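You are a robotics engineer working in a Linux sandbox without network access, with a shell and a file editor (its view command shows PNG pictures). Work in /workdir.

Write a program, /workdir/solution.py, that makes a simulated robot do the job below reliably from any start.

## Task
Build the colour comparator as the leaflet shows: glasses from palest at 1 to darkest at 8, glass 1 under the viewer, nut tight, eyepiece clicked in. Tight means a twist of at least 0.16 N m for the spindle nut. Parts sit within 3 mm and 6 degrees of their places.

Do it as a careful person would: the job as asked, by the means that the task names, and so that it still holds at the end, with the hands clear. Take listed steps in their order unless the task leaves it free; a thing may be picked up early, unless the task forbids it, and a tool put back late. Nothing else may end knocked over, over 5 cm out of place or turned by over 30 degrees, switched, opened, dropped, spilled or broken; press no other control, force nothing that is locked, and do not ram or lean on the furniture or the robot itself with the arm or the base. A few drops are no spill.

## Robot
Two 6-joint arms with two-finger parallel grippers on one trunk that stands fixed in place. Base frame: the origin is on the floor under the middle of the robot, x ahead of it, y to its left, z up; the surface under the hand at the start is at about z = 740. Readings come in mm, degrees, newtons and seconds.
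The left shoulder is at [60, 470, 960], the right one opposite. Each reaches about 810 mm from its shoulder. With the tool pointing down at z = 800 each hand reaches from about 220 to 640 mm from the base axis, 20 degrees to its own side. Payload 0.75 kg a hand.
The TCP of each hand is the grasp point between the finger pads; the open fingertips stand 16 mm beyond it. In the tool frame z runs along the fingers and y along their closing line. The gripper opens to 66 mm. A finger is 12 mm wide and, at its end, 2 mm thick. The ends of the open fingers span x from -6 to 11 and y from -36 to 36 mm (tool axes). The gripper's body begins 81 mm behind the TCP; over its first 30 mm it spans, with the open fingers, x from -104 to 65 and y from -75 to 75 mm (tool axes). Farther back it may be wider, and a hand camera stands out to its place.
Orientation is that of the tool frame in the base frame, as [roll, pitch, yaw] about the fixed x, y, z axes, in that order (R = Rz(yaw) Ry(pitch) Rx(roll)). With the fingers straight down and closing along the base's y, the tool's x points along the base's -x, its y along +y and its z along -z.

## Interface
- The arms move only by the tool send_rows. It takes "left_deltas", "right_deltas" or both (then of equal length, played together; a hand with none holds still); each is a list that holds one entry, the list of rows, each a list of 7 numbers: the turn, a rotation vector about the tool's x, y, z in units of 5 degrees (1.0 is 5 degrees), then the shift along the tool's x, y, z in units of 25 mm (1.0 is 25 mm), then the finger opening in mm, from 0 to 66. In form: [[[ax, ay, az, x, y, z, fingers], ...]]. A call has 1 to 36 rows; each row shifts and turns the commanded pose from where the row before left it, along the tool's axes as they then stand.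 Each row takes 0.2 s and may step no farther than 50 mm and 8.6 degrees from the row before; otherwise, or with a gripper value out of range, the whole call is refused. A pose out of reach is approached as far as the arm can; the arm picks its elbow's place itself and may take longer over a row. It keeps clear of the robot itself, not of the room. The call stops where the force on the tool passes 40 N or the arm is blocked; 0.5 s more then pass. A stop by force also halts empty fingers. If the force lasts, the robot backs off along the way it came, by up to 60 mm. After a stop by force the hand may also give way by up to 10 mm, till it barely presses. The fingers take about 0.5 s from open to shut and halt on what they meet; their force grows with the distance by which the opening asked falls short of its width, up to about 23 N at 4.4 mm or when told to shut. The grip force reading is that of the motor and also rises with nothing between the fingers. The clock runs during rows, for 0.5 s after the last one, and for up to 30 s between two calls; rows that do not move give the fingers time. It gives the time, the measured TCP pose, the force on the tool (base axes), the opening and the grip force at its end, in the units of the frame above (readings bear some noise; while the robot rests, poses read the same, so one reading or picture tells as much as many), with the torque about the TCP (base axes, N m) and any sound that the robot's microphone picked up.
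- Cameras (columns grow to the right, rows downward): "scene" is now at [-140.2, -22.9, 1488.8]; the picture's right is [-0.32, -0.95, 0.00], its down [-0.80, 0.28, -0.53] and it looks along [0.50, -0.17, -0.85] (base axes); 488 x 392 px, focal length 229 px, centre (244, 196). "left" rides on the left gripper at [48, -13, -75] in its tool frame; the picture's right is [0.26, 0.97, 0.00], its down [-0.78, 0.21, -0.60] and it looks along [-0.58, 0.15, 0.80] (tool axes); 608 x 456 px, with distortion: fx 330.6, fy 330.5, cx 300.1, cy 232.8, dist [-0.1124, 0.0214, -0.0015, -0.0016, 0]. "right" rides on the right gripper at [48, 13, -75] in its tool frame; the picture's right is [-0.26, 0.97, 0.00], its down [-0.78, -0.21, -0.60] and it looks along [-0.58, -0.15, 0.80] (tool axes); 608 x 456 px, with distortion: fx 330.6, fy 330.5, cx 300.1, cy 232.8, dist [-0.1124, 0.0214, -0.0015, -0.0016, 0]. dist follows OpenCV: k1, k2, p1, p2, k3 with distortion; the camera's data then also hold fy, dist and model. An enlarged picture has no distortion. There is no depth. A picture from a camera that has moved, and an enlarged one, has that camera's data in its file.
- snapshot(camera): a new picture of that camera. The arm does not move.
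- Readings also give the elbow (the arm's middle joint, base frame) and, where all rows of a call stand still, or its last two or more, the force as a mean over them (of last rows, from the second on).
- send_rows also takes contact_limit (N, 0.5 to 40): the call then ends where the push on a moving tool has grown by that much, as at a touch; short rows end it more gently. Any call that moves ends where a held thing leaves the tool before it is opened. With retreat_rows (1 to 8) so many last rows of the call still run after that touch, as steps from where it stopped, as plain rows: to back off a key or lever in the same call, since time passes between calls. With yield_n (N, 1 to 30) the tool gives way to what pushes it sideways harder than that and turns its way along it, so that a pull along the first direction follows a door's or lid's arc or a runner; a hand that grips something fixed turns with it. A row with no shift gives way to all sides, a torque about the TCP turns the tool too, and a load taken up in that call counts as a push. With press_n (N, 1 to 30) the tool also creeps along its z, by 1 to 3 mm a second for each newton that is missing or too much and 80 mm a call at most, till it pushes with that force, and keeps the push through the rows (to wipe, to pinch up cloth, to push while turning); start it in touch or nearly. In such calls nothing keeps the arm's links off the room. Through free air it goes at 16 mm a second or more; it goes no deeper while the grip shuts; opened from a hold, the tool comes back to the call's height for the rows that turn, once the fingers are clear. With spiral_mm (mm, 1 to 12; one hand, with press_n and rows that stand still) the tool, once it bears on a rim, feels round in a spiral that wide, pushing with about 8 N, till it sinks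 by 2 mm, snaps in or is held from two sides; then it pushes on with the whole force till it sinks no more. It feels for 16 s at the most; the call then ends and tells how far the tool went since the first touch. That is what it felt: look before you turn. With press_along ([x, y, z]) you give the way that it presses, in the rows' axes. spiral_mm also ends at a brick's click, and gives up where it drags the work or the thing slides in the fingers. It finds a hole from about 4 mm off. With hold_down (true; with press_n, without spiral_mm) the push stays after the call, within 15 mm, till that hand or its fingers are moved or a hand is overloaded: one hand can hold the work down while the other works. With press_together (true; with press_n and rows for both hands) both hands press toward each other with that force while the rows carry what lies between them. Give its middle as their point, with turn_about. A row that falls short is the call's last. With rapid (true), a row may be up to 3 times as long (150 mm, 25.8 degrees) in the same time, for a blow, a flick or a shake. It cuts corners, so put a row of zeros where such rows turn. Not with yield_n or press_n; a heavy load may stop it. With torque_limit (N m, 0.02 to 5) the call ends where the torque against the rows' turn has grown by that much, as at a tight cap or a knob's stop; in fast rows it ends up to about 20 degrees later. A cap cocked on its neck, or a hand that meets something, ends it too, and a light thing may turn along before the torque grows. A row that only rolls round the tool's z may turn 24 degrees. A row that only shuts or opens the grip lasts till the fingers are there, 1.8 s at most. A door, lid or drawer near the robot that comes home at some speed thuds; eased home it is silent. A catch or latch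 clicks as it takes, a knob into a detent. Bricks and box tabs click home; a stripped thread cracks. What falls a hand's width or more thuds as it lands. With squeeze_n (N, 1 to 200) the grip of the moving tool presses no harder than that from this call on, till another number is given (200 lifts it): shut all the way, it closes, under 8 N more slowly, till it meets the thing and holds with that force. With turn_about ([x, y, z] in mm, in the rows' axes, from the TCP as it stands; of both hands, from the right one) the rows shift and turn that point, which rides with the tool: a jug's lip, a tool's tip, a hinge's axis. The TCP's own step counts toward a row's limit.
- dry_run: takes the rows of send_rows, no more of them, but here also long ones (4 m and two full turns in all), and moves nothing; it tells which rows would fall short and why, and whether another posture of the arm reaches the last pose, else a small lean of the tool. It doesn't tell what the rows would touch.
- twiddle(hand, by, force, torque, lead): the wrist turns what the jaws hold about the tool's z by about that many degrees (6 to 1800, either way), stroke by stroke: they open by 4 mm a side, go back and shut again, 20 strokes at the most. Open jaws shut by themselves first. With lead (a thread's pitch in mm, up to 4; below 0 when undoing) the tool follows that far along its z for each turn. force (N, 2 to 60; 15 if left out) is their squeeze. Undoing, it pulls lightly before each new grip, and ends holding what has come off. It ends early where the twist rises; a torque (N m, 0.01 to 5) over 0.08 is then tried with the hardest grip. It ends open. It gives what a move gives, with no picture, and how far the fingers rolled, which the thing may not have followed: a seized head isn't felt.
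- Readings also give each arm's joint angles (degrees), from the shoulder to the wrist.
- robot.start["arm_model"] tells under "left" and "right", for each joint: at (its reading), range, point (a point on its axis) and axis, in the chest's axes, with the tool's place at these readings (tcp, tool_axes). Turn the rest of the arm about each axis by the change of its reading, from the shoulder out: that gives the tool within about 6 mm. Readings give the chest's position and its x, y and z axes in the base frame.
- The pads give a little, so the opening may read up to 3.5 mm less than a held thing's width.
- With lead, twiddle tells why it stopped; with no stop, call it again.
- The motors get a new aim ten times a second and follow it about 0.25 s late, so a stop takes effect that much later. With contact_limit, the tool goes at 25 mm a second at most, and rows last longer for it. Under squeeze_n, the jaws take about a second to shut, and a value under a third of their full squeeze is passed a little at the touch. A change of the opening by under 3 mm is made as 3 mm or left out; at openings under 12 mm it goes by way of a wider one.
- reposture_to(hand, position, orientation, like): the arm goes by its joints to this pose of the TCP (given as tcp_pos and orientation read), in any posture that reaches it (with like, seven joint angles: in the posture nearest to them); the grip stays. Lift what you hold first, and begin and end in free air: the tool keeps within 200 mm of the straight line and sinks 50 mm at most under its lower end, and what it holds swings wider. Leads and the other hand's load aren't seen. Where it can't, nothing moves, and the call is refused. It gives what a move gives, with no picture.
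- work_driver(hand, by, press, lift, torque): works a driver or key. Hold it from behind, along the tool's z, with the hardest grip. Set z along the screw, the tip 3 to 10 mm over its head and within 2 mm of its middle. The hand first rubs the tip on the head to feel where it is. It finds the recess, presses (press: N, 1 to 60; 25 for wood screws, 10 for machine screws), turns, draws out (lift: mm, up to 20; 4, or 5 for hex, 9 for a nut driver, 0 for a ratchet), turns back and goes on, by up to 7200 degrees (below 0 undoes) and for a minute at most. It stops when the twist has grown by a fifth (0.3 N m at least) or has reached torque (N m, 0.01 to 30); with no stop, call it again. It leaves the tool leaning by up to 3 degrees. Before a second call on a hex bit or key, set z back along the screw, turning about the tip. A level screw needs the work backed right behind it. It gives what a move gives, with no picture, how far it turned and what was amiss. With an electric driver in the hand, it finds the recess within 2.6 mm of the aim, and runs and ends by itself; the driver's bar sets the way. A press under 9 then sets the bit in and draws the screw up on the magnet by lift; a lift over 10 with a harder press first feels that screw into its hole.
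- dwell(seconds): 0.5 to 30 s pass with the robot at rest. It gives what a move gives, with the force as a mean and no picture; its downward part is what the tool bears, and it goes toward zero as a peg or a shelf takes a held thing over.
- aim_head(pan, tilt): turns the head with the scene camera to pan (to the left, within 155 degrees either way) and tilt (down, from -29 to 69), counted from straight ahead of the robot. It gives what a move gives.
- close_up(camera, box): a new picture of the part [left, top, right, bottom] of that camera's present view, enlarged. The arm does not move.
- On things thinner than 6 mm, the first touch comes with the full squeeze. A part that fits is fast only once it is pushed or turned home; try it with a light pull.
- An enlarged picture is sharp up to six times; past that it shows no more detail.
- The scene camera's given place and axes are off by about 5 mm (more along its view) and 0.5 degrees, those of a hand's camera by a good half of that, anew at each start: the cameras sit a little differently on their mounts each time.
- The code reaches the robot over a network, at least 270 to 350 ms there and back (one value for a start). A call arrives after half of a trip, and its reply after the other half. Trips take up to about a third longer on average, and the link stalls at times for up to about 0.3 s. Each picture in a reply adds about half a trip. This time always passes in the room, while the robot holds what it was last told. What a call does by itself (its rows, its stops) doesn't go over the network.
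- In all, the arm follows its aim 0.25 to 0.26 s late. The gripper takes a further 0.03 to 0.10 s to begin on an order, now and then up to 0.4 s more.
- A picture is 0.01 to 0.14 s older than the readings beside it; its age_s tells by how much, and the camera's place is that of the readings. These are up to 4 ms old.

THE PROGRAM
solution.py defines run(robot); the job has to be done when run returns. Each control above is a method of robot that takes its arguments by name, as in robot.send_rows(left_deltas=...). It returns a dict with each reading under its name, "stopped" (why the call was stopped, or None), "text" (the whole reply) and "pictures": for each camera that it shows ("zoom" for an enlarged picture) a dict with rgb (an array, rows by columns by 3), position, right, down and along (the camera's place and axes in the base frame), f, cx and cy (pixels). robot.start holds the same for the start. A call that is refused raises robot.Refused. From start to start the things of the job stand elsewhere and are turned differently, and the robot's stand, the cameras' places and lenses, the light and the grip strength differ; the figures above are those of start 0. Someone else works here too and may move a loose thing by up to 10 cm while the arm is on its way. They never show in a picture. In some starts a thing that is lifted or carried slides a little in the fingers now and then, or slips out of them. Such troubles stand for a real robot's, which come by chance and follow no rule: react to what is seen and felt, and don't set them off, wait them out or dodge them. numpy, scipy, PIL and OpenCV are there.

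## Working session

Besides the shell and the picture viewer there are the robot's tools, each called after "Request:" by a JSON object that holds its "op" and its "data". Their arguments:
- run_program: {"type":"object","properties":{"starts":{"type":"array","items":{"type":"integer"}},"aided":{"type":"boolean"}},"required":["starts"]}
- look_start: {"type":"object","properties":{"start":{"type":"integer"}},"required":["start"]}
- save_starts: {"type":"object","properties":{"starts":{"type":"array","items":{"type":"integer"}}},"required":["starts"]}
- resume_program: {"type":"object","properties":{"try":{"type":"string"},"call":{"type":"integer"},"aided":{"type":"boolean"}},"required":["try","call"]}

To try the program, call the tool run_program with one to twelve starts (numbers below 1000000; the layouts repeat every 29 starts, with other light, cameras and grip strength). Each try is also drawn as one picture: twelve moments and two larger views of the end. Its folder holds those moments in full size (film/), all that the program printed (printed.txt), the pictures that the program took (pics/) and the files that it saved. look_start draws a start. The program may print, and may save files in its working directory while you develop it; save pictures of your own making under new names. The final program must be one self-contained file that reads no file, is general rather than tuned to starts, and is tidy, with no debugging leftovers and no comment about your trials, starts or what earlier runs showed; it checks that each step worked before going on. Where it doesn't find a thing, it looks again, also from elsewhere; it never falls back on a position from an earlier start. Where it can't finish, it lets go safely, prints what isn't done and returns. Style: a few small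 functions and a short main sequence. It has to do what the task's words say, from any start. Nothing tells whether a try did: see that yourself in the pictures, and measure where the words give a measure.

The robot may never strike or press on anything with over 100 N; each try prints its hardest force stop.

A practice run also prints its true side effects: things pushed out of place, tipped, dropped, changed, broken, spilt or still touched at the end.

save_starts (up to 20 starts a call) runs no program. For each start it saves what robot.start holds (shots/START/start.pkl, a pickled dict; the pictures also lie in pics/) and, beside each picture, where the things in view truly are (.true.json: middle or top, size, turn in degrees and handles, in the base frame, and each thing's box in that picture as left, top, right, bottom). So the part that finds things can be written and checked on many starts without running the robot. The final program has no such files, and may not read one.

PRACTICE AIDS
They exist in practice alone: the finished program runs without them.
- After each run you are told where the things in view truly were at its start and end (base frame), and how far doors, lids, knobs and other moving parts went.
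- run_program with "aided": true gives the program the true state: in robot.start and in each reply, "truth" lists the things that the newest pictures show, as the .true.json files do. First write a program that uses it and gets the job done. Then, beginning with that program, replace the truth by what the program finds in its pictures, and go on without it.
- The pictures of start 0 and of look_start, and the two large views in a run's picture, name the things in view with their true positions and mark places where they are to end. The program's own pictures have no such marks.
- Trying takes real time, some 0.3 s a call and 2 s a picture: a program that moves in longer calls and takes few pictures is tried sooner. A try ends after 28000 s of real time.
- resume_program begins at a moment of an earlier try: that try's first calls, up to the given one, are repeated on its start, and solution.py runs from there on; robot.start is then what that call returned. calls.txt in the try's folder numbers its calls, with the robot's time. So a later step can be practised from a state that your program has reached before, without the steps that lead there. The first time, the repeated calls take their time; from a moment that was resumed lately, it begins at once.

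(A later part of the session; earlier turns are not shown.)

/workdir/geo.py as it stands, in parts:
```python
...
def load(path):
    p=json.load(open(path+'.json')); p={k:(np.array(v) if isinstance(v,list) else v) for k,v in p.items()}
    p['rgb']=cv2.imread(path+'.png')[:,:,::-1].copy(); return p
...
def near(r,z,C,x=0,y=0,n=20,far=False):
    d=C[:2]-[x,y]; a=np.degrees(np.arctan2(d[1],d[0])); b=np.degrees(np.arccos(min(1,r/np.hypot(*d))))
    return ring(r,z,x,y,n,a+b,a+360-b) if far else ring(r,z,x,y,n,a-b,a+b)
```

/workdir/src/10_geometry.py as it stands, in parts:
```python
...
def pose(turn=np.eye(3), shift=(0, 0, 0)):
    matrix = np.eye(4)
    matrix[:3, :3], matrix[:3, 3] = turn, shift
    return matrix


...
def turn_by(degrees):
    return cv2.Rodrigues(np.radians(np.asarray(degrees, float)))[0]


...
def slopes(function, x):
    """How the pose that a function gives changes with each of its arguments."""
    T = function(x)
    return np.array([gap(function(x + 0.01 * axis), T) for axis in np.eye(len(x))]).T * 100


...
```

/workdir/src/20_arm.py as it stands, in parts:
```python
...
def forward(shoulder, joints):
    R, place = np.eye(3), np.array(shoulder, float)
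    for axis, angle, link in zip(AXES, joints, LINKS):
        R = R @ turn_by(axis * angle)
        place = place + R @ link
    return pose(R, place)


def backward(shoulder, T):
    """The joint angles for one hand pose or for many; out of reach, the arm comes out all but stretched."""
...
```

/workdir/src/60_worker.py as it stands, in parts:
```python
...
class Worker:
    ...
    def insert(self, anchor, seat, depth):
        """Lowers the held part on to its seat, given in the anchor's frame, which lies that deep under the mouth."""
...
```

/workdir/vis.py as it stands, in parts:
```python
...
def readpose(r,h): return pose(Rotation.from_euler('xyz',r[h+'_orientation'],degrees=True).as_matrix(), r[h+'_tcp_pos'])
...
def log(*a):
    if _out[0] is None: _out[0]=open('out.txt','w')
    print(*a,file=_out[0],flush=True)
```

View /workdir/tmp/m.png

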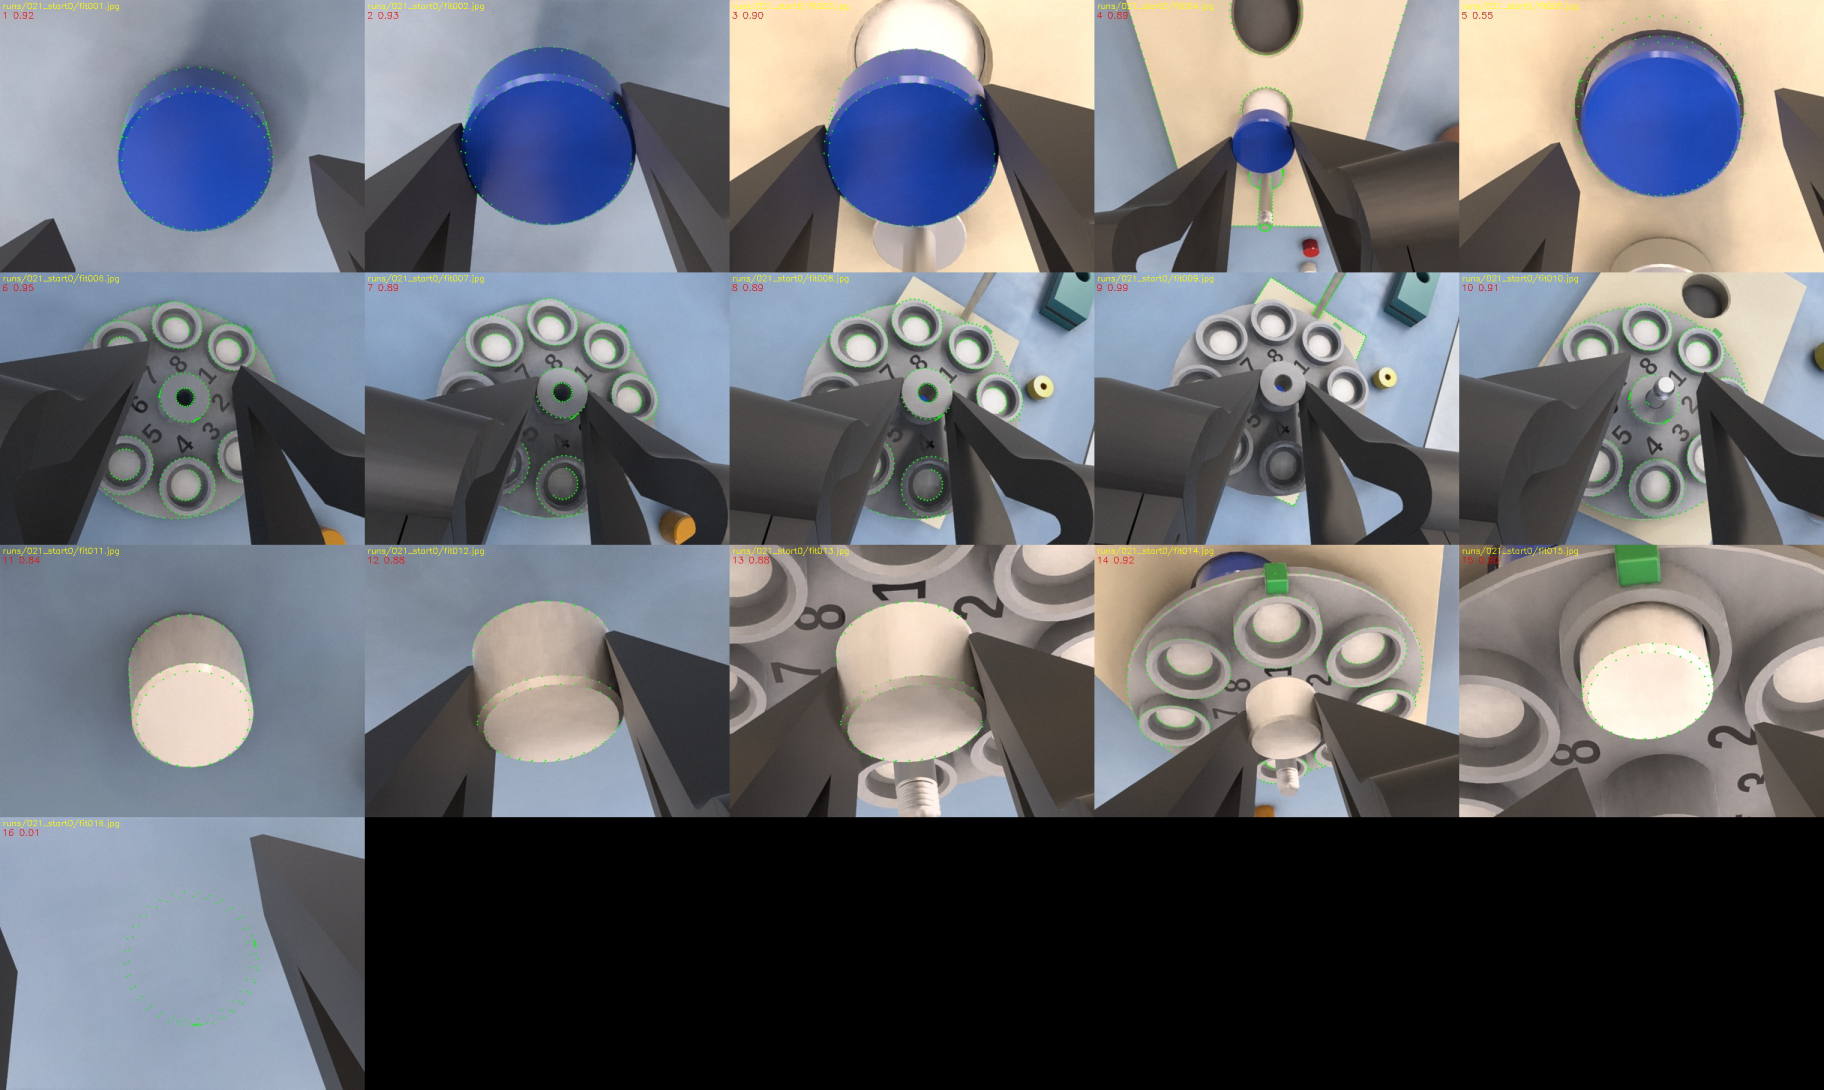

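```bash
cd /workdir && cat > calls.py <<'E'
import sys; sys.path.insert(0,'/workdir')
from dev2 import *
C=pickle.load(open(sys.argv[1]+'/calls.pkl','rb')); lo,hi=int(sys.argv[2]),int(sys.argv[3])
last={}
for c in C:
    r=c['reply']; a=c['args']
    if 'clock' not in r:
        if lo<=c['n']<=hi: print(c['n'],c['name'])
        continue
    s='left' if 'left_deltas' in a or a.get('hand')=='left' else 'right'; T=readpose(r,s); sh=np.array([60,470 if s=='left' else -470,960])
    if lo<=c['n']<=hi and s in last:
        rows=np.array(a.get(s+'_deltas',[np.zeros((1,7))])[0]); D=np.eye(4)
        for row in rows: D=D@pose(turn_by(row[:3]*5),row[3:6]*25)
        dq=backward(sh,T)-backward(sh,last[s]); cq=backward(sh,last[s]@D)-backward(sh,last[s])
        print(c['n'],c['name'][:5],s[0],len(rows),'%.1fs'%(r['clock']-t0),'cmd',gap(last[s]@D,last[s])[:3].round(1),'got',gap(T,last[s])[:3].round(1),'cq',cq[:5].round(2),'dq',dq[:5].round(2),'F',r[s+'_contact_force'],'w',r[s+'_width'],{k:v for k,v in a.items() if 'deltas' not in k} or '',r['stopped'] or '')
    for h in('left','right'): last[h]=readpose(r,h)
    t0=r['clock']
E
python calls.py runs/021_start0 38 66; python calls.py runs/021_start0 102 135
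```

```text
38 send_ r 4 1.7s cmd [ -3.9  -1.8 -41.1] got [  0.3   0.2 -29.8] cq [-0.19  3.44  1.99  0.46 -4.6 ] dq [-0.    2.55  1.29  0.12 -4.03] F [1.7, 1.2, 3.7] w 40.9  
39 close_up
40 send_ r 2 1.8s cmd [ 3.7 -0.6  6.3] got [ 0.8 -1.8 -3.8] cq [ 0.21 -0.77  0.12 -1.09 -0.59] dq [-0.04  0.15  0.49 -0.47 -1.01] F [9.1, 2.7, 0.6] w 40.9  
41 send_ r 4 1.8s cmd [  0.5   0.2 -28.2] got [  0.4   0.3 -22.4] cq [-0.29  3.51 -0.89  0.91 -1.8 ] dq [-0.22  2.67 -0.47  0.75 -1.7 ] F [-13.1, -4.0, 4.0] w 40.9  
42 send_ r 2 1.3s cmd [0.8 0.7 1.2] got [ 2.8  0.7 -2. ] cq [ 0.08 -0.85  1.43 -0.02 -1.92] dq [-0.01 -0.05  0.52  0.03 -1.66] F [6.8, 2.9, 0.2] w 40.9  
43 send_ r 2 1.2s cmd [ -3.4  -1.7 -12.8] got [-2.9 -2.1 -8.6] cq [-0.    1.83 -0.88 -0.23  0.76] dq [ 0.    0.91  0.04 -0.4  -0.  ] F [-9.3, -4.1, 3.7] w 40.9  
44 send_ r 2 1.2s cmd [3.2 2.8 9.6] got [0.2 1.2 1.9] cq [-0.   -0.85 -0.37  0.56  0.36] dq [ 0.06  0.06 -0.53  0.17  0.7 ] F [-10.3, -3.4, -0.6] w 40.9  
45 send_ r 1 1.2s cmd [0. 0. 0.] got [-0.2  2.1  0.6] cq [0. 0. 0. 0. 0.] dq [ 0.03 -0.06  0.    0.59 -0.05] F [-0.3, -0.9, 0.1] w 28.8  
46 send_ r 4 1.6s cmd [ 2.1  2.8 33.6] got [-2.1  0.3 17.7] cq [-0.   -3.49 -0.26  0.57  2.8 ] dq [-0.03 -1.9  -0.    0.29  2.36] F [10.6, 3.2, -5.7] w 28.8  
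47 close_up
48 send_ r 3 2.0s cmd [-0.5  1.1 40.2] got [-3.3  1.  38.3] cq [ 0.1  -3.74 -1.17 -0.06  4.92] dq [ 0.15 -3.91 -0.43  0.02  4.67] F [0.9, -0.6, -6.9] w 28.8  
49 send_ r 36 8.1s cmd [-82.8 144.5 -13.3] got [-74.9 143.8   9.2] cq [18.58  0.06  2.68 -0.28 -2.14] dq [18.41 -2.3   2.37 -1.38 -1.72] F [-11.1, -8.9, 0.5] w 28.8  
50 send_ r 5 1.8s cmd [-6.7 12.5 -0. ] got [-6.9 12.4 -1.6] cq [ 1.57  0.38 -0.71 -0.07  0.26] dq [ 1.55  0.48 -0.57 -0.01  0.04] F [-12.4, -9.4, 0.2] w 28.8  
51 close_up
52 close_up
53 send_ r 1 2.3s cmd [ -0.8  -1.8 -21. ] got [ -1.5  -0.6 -19.8] cq [-0.1   2.1   0.38  0.03 -1.63] dq [ 0.05  2.33 -0.31  0.01 -0.73] F [-11.7, -8.7, 2.6] w 28.8  
54 send_ r 2 1.2s cmd [4.  1.9 4.7] got [ 3.4  2.4 -3.7] cq [-0.57 -0.85  0.69  1.4  -1.64] dq [-0.31  0.16  0.48  0.92 -2.06] F [6.3, 6.5, 0.0] w 28.8  
55 send_ r 1 1.0s cmd [-1.5 -1.8 -2.1] got [-0.5 -2.3 -2.6] cq [ 0.08 -0.    0.43 -0.4  -0.08] dq [-0.1  -0.05  0.64 -0.18 -0.51] F [4.9, 3.9, -0.8] w 28.8  
56 send_ r 1 1.1s cmd [0.1 2.  2.5] got [-1.6 -0.2  0.4] cq [-0.    0.   -0.51  0.48  0.5 ] dq [-0.   -0.   -0.07  0.25  0.53] F [-5.7, -4.2, -2.5] w 28.8  
57 send_ r 1 1.2s cmd [1.3 1.1 0.2] got [1.  1.5 1.7] cq [ 0.   -0.   -0.04  0.05 -0.43] dq [-0.01  0.01 -0.38  0.23  0.13] F [-6.1, -3.9, -1.7] w 28.8  
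58 send_ r 1 1.0s cmd [-1.8 -2.7 -3.4] got [ 0.1  0.3 -1.1] cq [-0.   -0.    0.72 -0.34 -0.33] dq [-0.01 -0.01  0.26  0.1  -0.49] F [5.6, 3.8, 0.3] w 28.8  
59 send_ r 1 1.1s cmd [-0.9 -1.5 -0.4] got [-1.6 -2.8 -2.6] cq [ 0.   -0.    0.08 -0.22  0.33] dq [-0.03 -0.01  0.56 -0.32 -0.08] F [9.3, 6.0, -0.7] w 28.8  
60 send_ r 1 1.0s cmd [2.7 3.6 4.1] got [1.3 2.  2.9] cq [-0.   -0.   -0.86  0.4   0.19] dq [ 0.03 -0.06 -0.5   0.18  0.23] F [-7.3, -4.4, -1.5] w 28.8  
61 send_ r 2 1.2s cmd [ -1.8  -2.3 -14. ] got [ 1.6  0.5 -2.9] cq [-0.    1.79 -0.5  -0.26  0.14] dq [-0.02  0.63 -0.62 -0.1   0.06] F [-13.6, -7.8, 4.4] w 28.8  
62 send_ r 2 1.2s cmd [-1.3  0.1  0.6] got [ 0.2  1.1 -0.4] cq [ 0.   -0.85  1.53  0.31 -1.57] dq [-0.01 -0.22  0.52  0.31 -0.91] F [9.3, 5.5, 8.5] w 28.8  
63 send_ r 2 1.4s cmd [ -2.2  -3.  -12.3] got [-0.1  0.2  0. ] cq [-0.    1.71 -0.73 -0.37  0.78] dq [ 0.16 -0.01  0.01 -0.4  -0.04] F [-7.8, -4.8, 9.6] w 28.8  
64 send_ r 1 1.5s cmd [0. 0. 0.] got [-1.8 -1.  -5.2] cq [0. 0. 0. 0. 0.] dq [-0.02  0.68 -0.21  0.12  0.38] F [-0.9, 0.7, 9.9] w 36.1  
65 send_ r 5 1.8s cmd [ 2.4  3.3 52. ] got [-3.8 -3.7 21.4] cq [ 0.15 -5.13 -1.06 -0.14  4.18] dq [-0.05 -2.12 -0.4  -0.21  3.82] F [3.6, 2.2, -7.5] w 35.6  
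66 close_up
102 send_ r 20 4.9s cmd [  91.5  542.8 -184.6] got [  95.2  540.  -185.9] cq [ 56.91  74.36 -73.39   3.68 -22.94] dq [ 56.81  75.02 -74.7    2.35 -21.69] F [-14.7, -19.4, 1.7] w 30.6  
103 send_ r 2 1.2s cmd [ 2.3  2.6 25.3] got [-1.3 -1.4 -2.9] cq [-0.08 -3.21  2.11  0.32 -1.64] dq [-0.06 -1.01  2.71  0.51 -2.22] F [15.5, 22.1, -3.8] w 30.6  
104 send_ r 4 1.6s cmd [ -1.   -1.7 -45.6] got [  2.8   4.9 -14.5] cq [ 0.01  4.11  0.54  0.27 -3.65] dq [-0.01  1.35  0.63  0.58 -3.64] F [-2.0, -2.0, 4.7] w 30.6  
105 close_up
106 send_ r 2 1.8s cmd [ 0.8  1.5 11.6] got [0.8 1.  5.2] cq [-0.07 -0.42 -1.39  0.2   1.71] dq [-0.08  0.12 -1.27  0.15  1.27] F [-6.3, -8.6, 1.4] w 30.6  
107 send_ r 6 2.0s cmd [ -3.9  -5.6 -52.3] got [ -2.8  -7.  -48.5] cq [ 0.21  4.24  1.34 -0.51 -3.79] dq [ 0.02  3.62  1.86 -0.33 -3.73] F [-4.6, -7.5, 4.9] w 30.6  
108 send_ r 2 1.3s cmd [ 4.7  8.3 15.8] got [2.6 5.9 6.1] cq [-0.08 -0.85 -0.7   0.85 -1.02] dq [ 0.02  0.04 -0.87  0.48 -0.69] F [-4.4, -6.7, 1.5] w 30.6  
109 send_ r 1 1.0s cmd [-1.9 -2.9 -9.3] got [-1.6 -1.9 -9.5] cq [-0.   -0.01  1.85  0.18 -1.71] dq [ 0.07  0.08  1.79  0.04 -2.03] F [7.3, 8.8, -0.4] w 30.6  
110 send_ r 1 1.1s cmd [1.9 1.5 4.8] got [0.6 1.3 3.9] cq [ 0.    0.   -0.94 -0.37  0.69] dq [-0.   -0.04 -0.67  0.03  0.64] F [-9.2, -12.1, 1.6] w 30.6  
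111 send_ r 1 1.0s cmd [-0.5 -1.7 -3.5] got [-0.4 -1.2 -3. ] cq [ 0.    0.    0.65 -0.18 -0.47] dq [-0.04  0.03  0.52  0.08 -0.44] F [6.7, 10.2, -0.6] w 30.6  
112 send_ r 1 1.0s cmd [1.3 1.7 4. ] got [0.8 1.7 4.5] cq [-0.    0.   -0.74 -0.1   0.45] dq [ 0.02 -0.06 -0.73 -0.03  0.59] F [-10.2, -13.3, 0.3] w 30.6  
113 send_ r 1 1.0s cmd [-0.9 -2.2 -5. ] got [ 0.8  0.  -0.5] cq [ 0.    0.    0.93 -0.14 -0.7 ] dq [-0.   -0.    0.16 -0.19 -0.39] F [5.5, 6.6, 1.0] w 30.6  
114 send_ r 1 1.0s cmd [-1.4 -0.8 -2.2] got [-1.1 -1.1 -3.7] cq [ 0.   -0.    0.39  0.27 -0.13] dq [-0.    0.07  0.56  0.17 -0.45] F [3.8, 4.9, 0.4] w 30.6  
115 send_ r 1 1.2s cmd [0. 0. 0.] got [ 0.2 -0.4 -0.6] cq [0. 0. 0. 0. 0.] dq [ 0.02 -0.04  0.21 -0.2  -0.22] F [7.5, 10.2, 1.9] w 18.6  
116 send_ r 4 1.7s cmd [ 1.2  0.9 33.9] got [-1.1 -3.8 12.4] cq [ 0.02 -3.45  0.34 -0.58  2.4 ] dq [-0.02 -1.76  0.83 -0.63  1.71] F [12.7, 18.2, -7.2] w 18.6  
117 close_up
118 send_ r 4 2.2s cmd [ -0.    1.2 100.7] got [-1.3 -0.9 96.8] cq [-0.07 -7.17 -5.48 -0.57 12.28] dq [-0.09 -6.71 -5.88 -0.59 13.29] F [0.2, -0.3, -7.2] w 18.6  
119 send_ r 11 3.0s cmd [  45.3 -224.4    4.2] got [  44.8 -219.     8.9] cq [-25.3  -24.35  45.28  22.62  -8.21] dq [-25.3  -24.59  45.33  24.77  -8.43] F [12.6, 8.1, -3.5] w 18.6  
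120 send_ r 2 1.2s cmd [  0.2  -4.3 -10.8] got [ 0.6 -3.9 -2.4] cq [ 0.08  0.85  0.24 -1.64 -0.57] dq [-0.02 -0.01  0.13 -1.42 -0.06] F [8.3, 5.4, -0.6] w 18.6  
121 send_ r 5 1.8s cmd [ -1.    0.2 -48.6] got [  2.8  -0.1 -35.6] cq [ 0.11  4.98  1.57  2.29 -4.85] dq [-0.11  3.59  1.36  1.97 -4.51] F [0.4, -1.4, 4.7] w 18.6  
122 close_up
123 close_up
124 send_ r 1 2.3s cmd [ -0.4  -2.1 -14.4] got [ -0.1  -1.2 -13. ] cq [-0.06  1.56  0.12 -0.04 -0.81] dq [ 0.04  1.39  0.14 -0.06 -1.  ] F [2.2, 0.1, 5.4] w 18.6  
125 send_ r 1 1.0s cmd [-0.6 -0.3 -5.5] got [-1.  -0.4 -6.2] cq [-0.    0.62  0.04  0.18 -0.29] dq [-0.01  0.48  0.56  0.64 -0.9 ] F [0.6, 0.2, 5.4] w 18.6  
126 send_ r 2 1.2s cmd [2.9 0.4 5.8] got [ 1.5 -0.1 -0.8] cq [-0.21 -0.85  0.65  1.09 -1.11] dq [-0.15  0.09  0.14  0.56 -0.53] F [5.1, 2.0, 1.6] w 18.6  
127 send_ r 1 1.1s cmd [-1.2  0.8 -1. ] got [-1.8 -1.2 -2.9] cq [ 0.08 -0.    0.31  0.46 -0.29] dq [-0.04 -0.02  0.72  0.42 -0.56] F [5.7, 3.3, 0.9] w 18.6  
128 send_ r 1 1.0s cmd [2.5 2.6 3.9] got [0.2 1.9 1.3] cq [ 0.    0.   -0.74  0.23  0.41] dq [ 0.01 -0.01 -0.07  0.72 -0.02] F [-7.2, -3.3, -1.1] w 18.6  
129 send_ r 1 1.0s cmd [ 0.9 -0.9  0.4] got [ 0.9 -0.4  0.4] cq [ 0.   -0.   -0.25 -0.71  0.19] dq [-0.01  0.01 -0.18 -0.38  0.06] F [-6.9, -4.7, -1.1] w 18.6  
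130 send_ r 2 1.3s cmd [ -2.1  -1.1 -12.9] got [ 0.8  0.  -3.5] cq [ 0.    1.88 -0.95 -0.58  0.92] dq [-0.04  0.94 -1.18 -0.74  1.13] F [-12.1, -6.0, 3.6] w 18.6  
131 send_ r 1 1.0s cmd [-2.4 -0.7 -7.2] got [ 1.8 -0.4 -0.8] cq [ 0.    0.54  0.69  0.75 -0.79] dq [-0.13  0.14 -0.02  0.21 -0.38] F [-2.2, -4.5, 10.5] w 18.6  
132 send_ r 1 1.0s cmd [-2.6  0.4 -6.1] got [ 0.3 -0.2 -0.4] cq [-0.    0.62  0.33  0.9  -0.24] dq [-0.19  0.11  0.04  0.64  0.04] F [-4.7, -6.8, 15.7] w 18.6  
133 send_ r 1 1.2s cmd [0. 0. 0.] got [ 0.6  0.  -1.2] cq [0. 0. 0. 0. 0.] dq [-0.08  0.17  0.03  0.37 -0.22] F [-1.9, -4.5, 13.4] w 25.8  
134 send_ r 5 1.9s cmd [ 6.3  1.1 57. ] got [-3.6 -1.7 22.5] cq [-0.28 -5.74 -1.74 -2.31  4.4 ] dq [-0.06 -2.35 -0.89 -2.02  4.08] F [0.1, 0.3, -7.4] w 25.5  
135 close_up
```

```bash
cd /workdir && cat > tmp/a.py <<'E'
import sys; sys.path.insert(0,'/workdir')
from dev2 import *
def series(start,calls):
    out={'left':[],'right':[]}; cmd={h:readpose(start,h) for h in out}; lastq={}
    for c in calls:
        r=c['reply']; a=c['args']
        if 'clock' not in r: continue
        for h in out:
            sh=np.array([60,470 if h=='left' else -470,960]); q=backward(sh,readpose(r,h))
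            if h+'_deltas' in a:
                for row in np.array(a[h+'_deltas'][0]): cmd[h]=cmd[h]@pose(turn_by(row[:3]*5),row[3:6]*25)
                J=slopes(lambda x:forward(sh,x),q); J=np.r_[J[:3]/1000*180/np.pi,J[3:]]
                tau=J.T@np.r_[r[h+'_contact_force'],r[h+'_moment']]
                out[h].append(np.r_[q,backward(sh,cmd[h])-q,tau,q-lastq.get(h,q),len(a[h+'_deltas'][0])])
            lastq[h]=q
    return {h:np.array(v) for h,v in out.items()}
S=[]
st=pickle.load(open('shots/0/start.pkl','rb')); c0=pickle.load(open('runs/017_start0/calls.pkl','rb'))
for r in('019','021'): S.append((r,series(st,c0+pickle.load(open(f'runs/{r}_start0/calls.pkl','rb')))))
for s in range(12):
    D=pickle.load(open(f'runs/008_start{s}/log.pkl','rb')); S.append((s,series(D['start'],D['calls'])))
pickle.dump(S,open('tmp/series.pkl','wb'))
for n,d in S:
    for h,A in d.items():
        if len(A)<8: continue
        dq,dd,dt=np.diff(A[:,:6],axis=0),np.diff(A[:,6:12],axis=0),np.diff(A[:,12:18],axis=0); near=np.abs(dq).max(1)<6
        K=[-(dt[near,i]@dd[near,i])/(dd[near,i]@dd[near,i]) for i in range(6)]; 
        K2=[-(dt[near,i]@dt[near,i])/(dt[near,i]@dd[near,i]) for i in range(6)]
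        print(n,h[0],near.sum(),'K',np.array(K),'K2',np.array(K2))
A=S[1][1]['right']
for a in A[np.abs(A[:,19])>1][:40]: print(a[1:3].round(),'dq',a[19:21].round(1),'d',a[7:9],'tau',a[13:15])
E
python - < tmp/a.py
```

```text
019 l 0 K [nan nan nan nan nan nan] K2 [nan nan nan nan nan nan]
019 r 57 K [ 1.48  1.02  4.38  0.16 -1.43  0.02] K2 [10.43  4.43  8.32  2.8  -6.31  1.89]
021 l 23 K [ 1.58  1.33  3.74 -0.29 -0.64 -0.05] K2 [ 78.67   3.21   7.34  -3.61 -20.02  -0.34]
021 r 49 K [ 2.16  1.18  5.17 -0.12 -0.12 -0.01] K2 [  21.29    6.15   15.03   -5.03 -393.77   -1.54]
0 l 2 K [ 1.72  1.38 17.69 -0.32  7.79  0.15] K2 [ 1.76  1.84 66.96 -5.11  8.76  0.26]
0 r 2 K [-0.17  0.72  0.64  0.25  5.12  0.18] K2 [  -0.24    0.87 1262.62    0.31    6.41    0.23]
1 l 2 K [ 1.64  0.15 21.11  1.6   0.17  0.14] K2 [  8.24  31.03  27.46   1.65 152.03   0.18]
1 r 2 K [-4.26 -0.64 11.94  0.4   5.75  0.28] K2 [-4.42 -0.98 13.82  4.23 36.59  0.33]
2 l 2 K [0.29 0.88 4.33 0.   0.92 0.13] K2 [  0.94   1.34   4.43 237.5    7.24   0.18]
2 r 3 K [ 0.2  -1.7   1.04  0.93  0.56  0.13] K2 [ 8.37 -2.75  9.48  4.15 32.82  0.32]
3 l 2 K [ 2.34  1.41  5.03  0.03 -4.33  0.12] K2 [ 2.57  2.94  5.31  3.17 -6.46  0.13]
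3 r 2 K [ 1.47  1.53 23.07  0.61  2.13  0.14] K2 [ 1.5   1.53 23.8   0.68  8.57  0.18]
4 l 2 K [-3.4   0.63  5.03  0.33  3.89  0.11] K2 [-3.67  0.75 15.86  1.15  5.88  0.15]
4 r 2 K [ 0.37  0.55 20.31  1.68  6.77  0.18] K2 [ 0.71  3.35 20.48  1.69  6.79  0.36]
5 l 2 K [ 0.68  0.95  2.99 -0.95  4.97  0.07] K2 [  1.12   2.03 173.65  -1.66   7.18   0.09]
5 r 2 K [-0.5  -2.63 -8.11 -0.37 12.1   0.21] K2 [ -6.11  -2.79 -53.07  -0.89  16.56   0.3 ]
6 l 3 K [-0.77  0.28 10.78 -0.32  2.51 -0.06] K2 [-3.63  2.57 12.73 -0.59 10.52 -0.24]
6 r 2 K [-2.07  0.02 23.25  0.95  5.19  0.23] K2 [-14.33   4.27  51.22   0.95  11.8    0.27]
7 l 2 K [-0.15 -0.4   7.5   0.5  22.94  0.09] K2 [-5.89 -1.23  8.04  2.18 49.73  0.1 ]
7 r 2 K [-4.33  0.01 44.59  1.1   0.29 -0.17] K2 [ -6.05  41.94  97.88   1.87 856.24  -0.99]
8 r 3 K [-0.88 -0.12  7.65  0.55 -1.24  0.16] K2 [ -1.23  -1.72  11.46   1.26 -76.     0.58]
9 l 2 K [ 2.1   0.95 26.76 -4.98  4.98  0.17] K2 [  2.56   1.25  26.93 -29.43   9.52   0.22]
9 r 3 K [ 0.53  1.04 -1.66  1.29  6.18  0.09] K2 [ 14.1    2.03 -20.02   2.95  27.29   0.1 ]
10 l 2 K [ 0.53 -1.98  6.92  1.08  2.74  0.08] K2 [ 6.66 -2.34 22.68  1.54 15.96  0.08]
10 r 2 K [ 0.7   0.89  0.31 -0.53 -0.37  0.02] K2 [ 1.14  5.82  2.08 -1.82 -0.62  0.04]
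11 l 2 K [1.56 1.01 3.02 1.34 2.72 0.21] K2 [1.97 1.06 3.84 1.46 7.73 0.21]
11 r 2 K [ 0.69 -1.59  8.34  0.79  3.66  0.23] K2 [ 0.98 -1.59 21.36  0.79 10.8   0.32]
[-15. 118.] dq [-20.3  22.7] d [-0.9   0.38] tau [-0.08 -3.52]
[  6. 121.] dq [21.8  3.4] d [ 0.91 -0.31] tau [0.13 2.92]
[ 16. 101.] dq [  9.4 -20.5] d [0.51 0.01] tau [0.91 4.04]
[ 10. 107.] dq [-5.8  5.9] d [-1.01  0.14] tau [ 0.34 -3.32]
[ 12. 127.] dq [ 2.9 19.5] d [0.84 0.09] tau [-1.73 -1.97]
[25. 76.] dq [ 12.6 -51.3] d [ 0.71 -0.49] tau [0.28 2.15]
[36. 69.] dq [10.7 -6.9] d [ 0.53 -0.57] tau [0.65 3.96]
[-15. 116.] dq [-50.7  47.5] d [-0.81  0.3 ] tau [ 0.14 -3.23]
[44. 68.] dq [ 59.3 -48.3] d [ 0.75 -0.27] tau [1.39 4.24]
[46. 69.] dq [2.5 1.3] d [0.73 0.43] tau [-1.94 -1.31]
[49. 69.] dq [ 2.7 -0.5] d [ 0.65 -0.37] tau [0.78 3.91]
[48. 69.] dq [-1.9 -0. ] d [-1.7  -0.42] tau [ 1.04 -2.18]
[44. 68.] dq [-3.9 -0.4] d [-1.52 -1.16] tau [3.18 1.32]
[42. 71.] dq [-2.3  2.4] d [ 0.96 -0.75] tau [1.6  4.32]
[45. 70.] dq [ 2.3 -0.3] d [ 0.63 -0.21] tau [1.21 4.36]
[44. 70.] dq [-2.1 -0.4] d [-1.7  -0.74] tau [3.   0.39]
[39. 65.] dq [-4.9 -5. ] d [-1.66 -0.87] tau [2.92 1.38]
[-16. 116.] dq [-54.7  51.4] d [-0.4   0.17] tau [ 0.14 -3.05]
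[58. 42.] dq [ 75.  -74.7] d [-0.08  1.06] tau [1.82 4.89]
[57. 45.] dq [-1.   2.7] d [-2.34  0.58] tau [-0.88 -4.97]
[59. 45.] dq [1.4 0.6] d [0.54 0.24] tau [-2.36 -0.72]
[63. 46.] dq [3.6 1.9] d [ 0.62 -0.39] tau [-1.22  0.97]
[61. 48.] dq [-1.8  0.8] d [-1.98 -0.39] tau [ 0.29 -3.9 ]
[54. 42.] dq [-6.7 -5.9] d [-2.18 -0.47] tau [4.42 2.43]
[30. 87.] dq [-24.6  45.3] d [-1.52 -0.03] tau [ 0.58 -3.58]
[33. 89.] dq [3.6 1.4] d [0.75 0.25] tau [-2.11 -1.03]
[35. 89.] dq [1.4 0.1] d [0.94 0.2 ] tau [-2.75 -1.99]
[34. 88.] dq [-2.4 -0.9] d [-1.58 -0.57] tau [3.44 1.79]<stdin>:27: RuntimeWarning: invalid value encountered in scalar divide
<stdin>:28: RuntimeWarning: invalid value encountered in scalar divide
```

```bash
cd /workdir && sed -i 's/tau=J.T@np.r_\[r\[h+._contact_force.\],r\[h+._moment.\]\]/Jv=J[:3]; tau=np.r_[np.linalg.solve(Jv[:,:3],Jv@Jv.T@r[h+"_contact_force"]),(J[3:].T@r[h+"_moment"])[3:]]/' tmp/a.py && python - < tmp/a.py 2>&1 | grep -v "^[0-9][0-9]\? [lr]"
```

```text
<stdin>:27: RuntimeWarning: invalid value encountered in scalar divide
<stdin>:28: RuntimeWarning: invalid value encountered in scalar divide
019 l 0 K [nan nan nan nan nan nan] K2 [nan nan nan nan nan nan]
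019 r 57 K [1.71 1.32 6.29 0.19 0.32 0.02] K2 [11.41  3.27 12.04  1.01  1.8   1.89]
021 l 23 K [ 1.72  1.72  5.7   0.05  0.43 -0.05] K2 [130.55   2.87  11.4    0.7    1.54  -0.34]
021 r 49 K [ 2.42  1.78  7.73  0.16  0.46 -0.01] K2 [25.73  3.61 28.18  0.8   1.92 -1.54]
[-15. 118.] dq [-20.3  22.7] d [-0.9   0.38] tau [ 1.41 -5.01]
[  6. 121.] dq [21.8  3.4] d [ 0.91 -0.31] tau [-0.49  3.42]
[ 16. 101.] dq [  9.4 -20.5] d [0.51 0.01] tau [0.13 5.99]
[ 10. 107.] dq [-5.8  5.9] d [-1.01  0.14] tau [ 0.99 -5.21]
[ 12. 127.] dq [ 2.9 19.5] d [0.84 0.09] tau [-1.69 -2.  ]
[25. 76.] dq [ 12.6 -51.3] d [ 0.71 -0.49] tau [-0.43  3.18]
[36. 69.] dq [10.7 -6.9] d [ 0.53 -0.57] tau [-0.07  6.39]
[-15. 116.] dq [-50.7  47.5] d [-0.81  0.3 ] tau [ 1.98 -4.35]
[44. 68.] dq [ 59.3 -48.3] d [ 0.75 -0.27] tau [0.3  7.04]
[46. 69.] dq [2.5 1.3] d [0.73 0.43] tau [-2.11 -1.94]
[49. 69.] dq [ 2.7 -0.5] d [ 0.65 -0.37] tau [-0.65  5.87]
[48. 69.] dq [-1.9 -0. ] d [-1.7  -0.42] tau [ 1.95 -4.07]
[44. 68.] dq [-3.9 -0.4] d [-1.52 -1.16] tau [3.59 1.48]
[42. 71.] dq [-2.3  2.4] d [ 0.96 -0.75] tau [0.38 6.65]
[45. 70.] dq [ 2.3 -0.3] d [ 0.63 -0.21] tau [-0.38  6.44]
[44. 70.] dq [-2.1 -0.4] d [-1.7  -0.74] tau [ 3.66 -0.08]
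[39. 65.] dq [-4.9 -5. ] d [-1.66 -0.87] tau [3.3 1.6]
[-16. 116.] dq [-54.7  51.4] d [-0.4   0.17] tau [ 1.96 -4.08]
[58. 42.] dq [ 75.  -74.7] d [-0.08  1.06] tau [0.04 9.79]
[57. 45.] dq [-1.   2.7] d [-2.34  0.58] tau [ 0.91 -9.98]
[59. 45.] dq [1.4 0.6] d [0.54 0.24] tau [-2.74 -0.89]
[63. 46.] dq [3.6 1.9] d [ 0.62 -0.39] tau [-2.01  1.9 ]
[61. 48.] dq [-1.8  0.8] d [-1.98 -0.39] tau [ 1.99 -6.82]
[54. 42.] dq [-6.7 -5.9] d [-2.18 -0.47] tau [4.43 3.31]
[30. 87.] dq [-24.6  45.3] d [-1.52 -0.03] tau [ 1.61 -5.44]
[33. 89.] dq [3.6 1.4] d [0.75 0.25] tau [-2.34 -1.38]
[35. 89.] dq [1.4 0.1] d [0.94 0.2 ] tau [-2.86 -2.64]
[34. 88.] dq [-2.4 -0.9] d [-1.58 -0.57] tau [3.75 2.2 ]
```

```bash
cd /workdir && sed -i 's/Jv=J\[:3\]; tau=np.r_\[np.linalg.solve(Jv\[:,:3\],Jv@Jv.T@r\[h+"_contact_force"\])/Jv=slopes(lambda x:forward(sh,x)@at(z=-199.75),q)[:3]*.18\/np.pi; tau=np.r_[Jv[:,:3].T@r[h+"_contact_force"]/' tmp/a.py && python - < tmp/a.py 2>&1 | grep -v "^[0-9][0-9]\? [lr]"
```

```text
<stdin>:27: RuntimeWarning: invalid value encountered in scalar divide
<stdin>:28: RuntimeWarning: invalid value encountered in scalar divide
019 l 0 K [nan nan nan nan nan nan] K2 [nan nan nan nan nan nan]
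019 r 57 K [1.43 1.88 2.3  0.19 0.32 0.02] K2 [10.9   2.12  5.24  1.01  1.8   1.89]
021 l 23 K [ 2.69  2.1   1.99  0.05  0.43 -0.05] K2 [ 7.83  2.68  4.05  0.7   1.54 -0.34]
021 r 49 K [ 2.73  2.48  2.87  0.16  0.46 -0.01] K2 [10.82  2.78  5.6   0.8   1.92 -1.54]
[-15. 118.] dq [-20.3  22.7] d [-0.9   0.38] tau [ 2.08 -1.36]
[  6. 121.] dq [21.8  3.4] d [ 0.91 -0.31] tau [-1.63  1.16]
[ 16. 101.] dq [  9.4 -20.5] d [0.51 0.01] tau [-1.18  1.94]
[ 10. 107.] dq [-5.8  5.9] d [-1.01  0.14] tau [ 2.39 -1.27]
[ 12. 127.] dq [ 2.9 19.5] d [0.84 0.09] tau [-0.96 -1.2 ]
[25. 76.] dq [ 12.6 -51.3] d [ 0.71 -0.49] tau [-1.14  0.73]
[36. 69.] dq [10.7 -6.9] d [ 0.53 -0.57] tau [-1.92  1.38]
[-15. 116.] dq [-50.7  47.5] d [-0.81  0.3 ] tau [ 2.63 -0.74]
[44. 68.] dq [ 59.3 -48.3] d [ 0.75 -0.27] tau [-1.36  1.49]
[46. 69.] dq [2.5 1.3] d [0.73 0.43] tau [-1.89 -1.26]
[49. 69.] dq [ 2.7 -0.5] d [ 0.65 -0.37] tau [-2.26  0.87]
[48. 69.] dq [-1.9 -0. ] d [-1.7  -0.42] tau [3.24 0.02]
[44. 68.] dq [-3.9 -0.4] d [-1.52 -1.16] tau [3.69 1.83]
[42. 71.] dq [-2.3  2.4] d [ 0.96 -0.75] tau [-1.22  1.5 ]
[45. 70.] dq [ 2.3 -0.3] d [ 0.63 -0.21] tau [-2.04  1.11]
[44. 70.] dq [-2.1 -0.4] d [-1.7  -0.74] tau [4.16 1.55]
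[39. 65.] dq [-4.9 -5. ] d [-1.66 -0.87] tau [3.36 1.81]
[-16. 116.] dq [-54.7  51.4] d [-0.4   0.17] tau [ 2.56 -0.64]
[58. 42.] dq [ 75.  -74.7] d [-0.08  1.06] tau [-2.24  0.83]
[57. 45.] dq [-1.   2.7] d [-2.34  0.58] tau [ 3.49 -0.59]
[59. 45.] dq [1.4 0.6] d [0.54 0.24] tau [-2.8  -1.16]
[63. 46.] dq [3.6 1.9] d [ 0.62 -0.39] tau [-2.75 -0.56]
[61. 48.] dq [-1.8  0.8] d [-1.98 -0.39] tau [ 4.11 -0.07]
[54. 42.] dq [-6.7 -5.9] d [-2.18 -0.47] tau [4.14 2.15]
[30. 87.] dq [-24.6  45.3] d [-1.52 -0.03] tau [ 3.08 -1.08]
[33. 89.] dq [3.6 1.4] d [0.75 0.25] tau [-2.22 -1.15]
[35. 89.] dq [1.4 0.1] d [0.94 0.2 ] tau [-2.44 -1.68]
[34. 88.] dq [-2.4 -0.9] d [-1.58 -0.57] tau [3.5  1.85]
```

```bash
cd /workdir && cat > tmp/b.py <<'E'
import sys; sys.path.insert(0,'/workdir')
from dev2 import *
S=pickle.load(open('tmp/series.pkl','rb'))
ALL=[]
for n,d in S:
    for h,A in d.items():
        if len(A)<8: continue
        r=np.array([norm((forward([0,0,0],q)@at(z=-199.75))[:2,3]) for q in A[:,:6]])/1000
        o=[]
        for i,sc in((0,1),(1,r),(2,1)):
            t=A[:,12+i]/sc; dq=A[:,18+i]; m=np.abs(dq)>(.25,1,.5)[i]
            o+=[np.median(t[m&(dq>0)]),np.median(t[m&(dq<0)])]
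        for i in range(6): dq=A[:,18+i]; o.append((np.median(A[dq>.3,6+i])-np.median(A[dq<-.3,6+i]))/2)
        print(n,h[0],len(A),np.array(o[:6]),' half band',np.array(o[6:]))
        if isinstance(n,str): ALL.append(A)
A=np.vstack(ALL); near=np.abs(np.diff(A[:,:6],axis=0)).max(1)<3
for i in range(3):
    x,y=np.diff(A[:,6+i])[near],np.diff(A[:,12+i])[near]; print(i,np.std(x),np.std(y),np.corrcoef(x,y)[0,1],-(x@y)/(x@x))
E
python - < tmp/b.py 2>&1 | grep -v -i "warn\|ret ="
```

```text
019 l 8 [-0.2  -0.2  -4.9   6.55 -1.26  1.17]  half band [0.11 1.01 0.32 0.07 0.24 0.09]
019 r 94 [-0.18  0.19 -3.9   8.36 -1.29  1.76]  half band [0.06 1.01 0.35 0.29 0.17 0.17]
021 l 35 [-0.35  0.02 -3.98  7.13 -1.1   1.02]  half band [0.11 1.13 0.39 0.3  0.28 0.19]
021 r 66 [-0.11  0.22 -3.87  7.06 -1.06  1.49]  half band [0.08 1.14 0.24 0.11 0.17 0.24]
0 l 11 [-0.08 -0.02 -2.65  6.36 -1.34  1.58]  half band [0.06 1.08 0.35 0.12 0.17 0.1 ]
0 r 11 [-0.38  0.12 -2.62  6.9  -1.05  1.6 ]  half band [ 0.19  0.64  0.09 -0.13 -0.01  0.24]
1 l 11 [-0.25  0.01 -2.65  5.95 -1.16  1.76]  half band [ 0.17  0.93  0.51 -0.08 -0.06 -0.05]
1 r 11 [-0.3   0.11 -2.21  5.89 -0.97  1.77]  half band [ 0.04  0.91  0.15 -0.04  0.21 -0.24]
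2 l 11 [-0.11  0.24 -2.33  6.5  -0.56  1.19]  half band [ 0.06  0.65  0.51  0.08  0.35 -0.1 ]
2 r 11 [-0.1   0.17 -3.03  4.77 -1.01  1.13]  half band [0.12 0.57 0.31 0.01 0.33 0.28]
3 l 11 [ 0.22  0.09 -2.87  7.24  0.4   1.52]  half band [ 0.14  0.78  0.36  0.06  0.13 -0.02]
3 r 11 [-0.07 -0.16 -2.58  5.16 -1.35  1.29]  half band [ 0.03  0.92  0.31 -0.07  0.11  0.01]
4 l 11 [-0.06  0.16 -3.39  5.75 -0.78  1.23]  half band [ 0.09  1.04  0.51  0.01 -0.02 -0.02]
4 r 11 [-0.24  0.07 -2.66  6.09 -1.17  0.66]  half band [ 0.12  0.86 -0.16  0.06 -0.16  0.1 ]
5 l 11 [ 0.19  0.07 -2.9   6.44 -1.27  1.31]  half band [ 0.02  0.77  0.06 -0.27  0.02 -0.04]
5 r 11 [-0.35  0.13 -2.18  7.4  -1.38  1.94]  half band [ 0.15  0.96  0.5  -0.1   0.11  0.16]
6 l 11 [ 0.09  0.34  0.56  5.22 -0.76  0.32]  half band [ 0.07  0.66 -0.02  0.15  0.09  0.07]
6 r 11 [-0.43  0.39 -3.45  6.14 -0.96  1.26]  half band [ 0.02  1.06  0.28 -0.12  0.1  -0.03]
7 l 11 [-0.05  0.23 -3.46  5.68 -0.75  1.11]  half band [ 0.09  0.86  0.14  0.05 -0.13 -0.04]
7 r 11 [-0.2  -0.09 -2.84  7.35 -0.89  1.5 ]  half band [-0.05  0.92  0.01 -0.15  0.27  0.04]
8 r 11 [-0.33  0.14 -3.52  6.45 -1.32  1.4 ]  half band [0.22 1.11 0.24 0.05 0.26 0.22]
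9 l 11 [ 0.    0.28 -3.26  6.48 -1.34  1.59]  half band [ 0.13  0.86  0.26 -0.17 -0.04 -0.11]
9 r 11 [-0.29  0.05 -3.53  6.28 -0.93  1.41]  half band [ 0.01  0.81  0.08 -0.3   0.05 -0.08]
10 l 11 [ 0.13  0.02 -3.24  8.25 -1.34  1.56]  half band [ 0.04  1.06  0.29 -0.01  0.19 -0.16]
10 r 11 [-0.39  0.12 -2.55  5.79 -0.76  1.37]  half band [ 0.02  0.49 -0.26 -0.04 -0.17  0.03]
11 l 11 [-0.28  0.24 -1.93  6.29 -1.39  2.14]  half band [-0.01  1.    0.65 -0.01  0.33 -0.1 ]
11 r 11 [-0.14  0.15 -2.56  6.57 -0.72  1.88]  half band [ 0.07  0.99  0.3  -0.03  0.03  0.02]
0 0.09800973901212172 0.5047544141405335 -0.420053265303351 2.1694317169319404
1 0.6600664425117588 1.48903777084939 -0.8591176484716909 1.9295362374254525
2 0.4466637603502947 1.5279520530067954 -0.6630670139527277 2.2688595517290646
```

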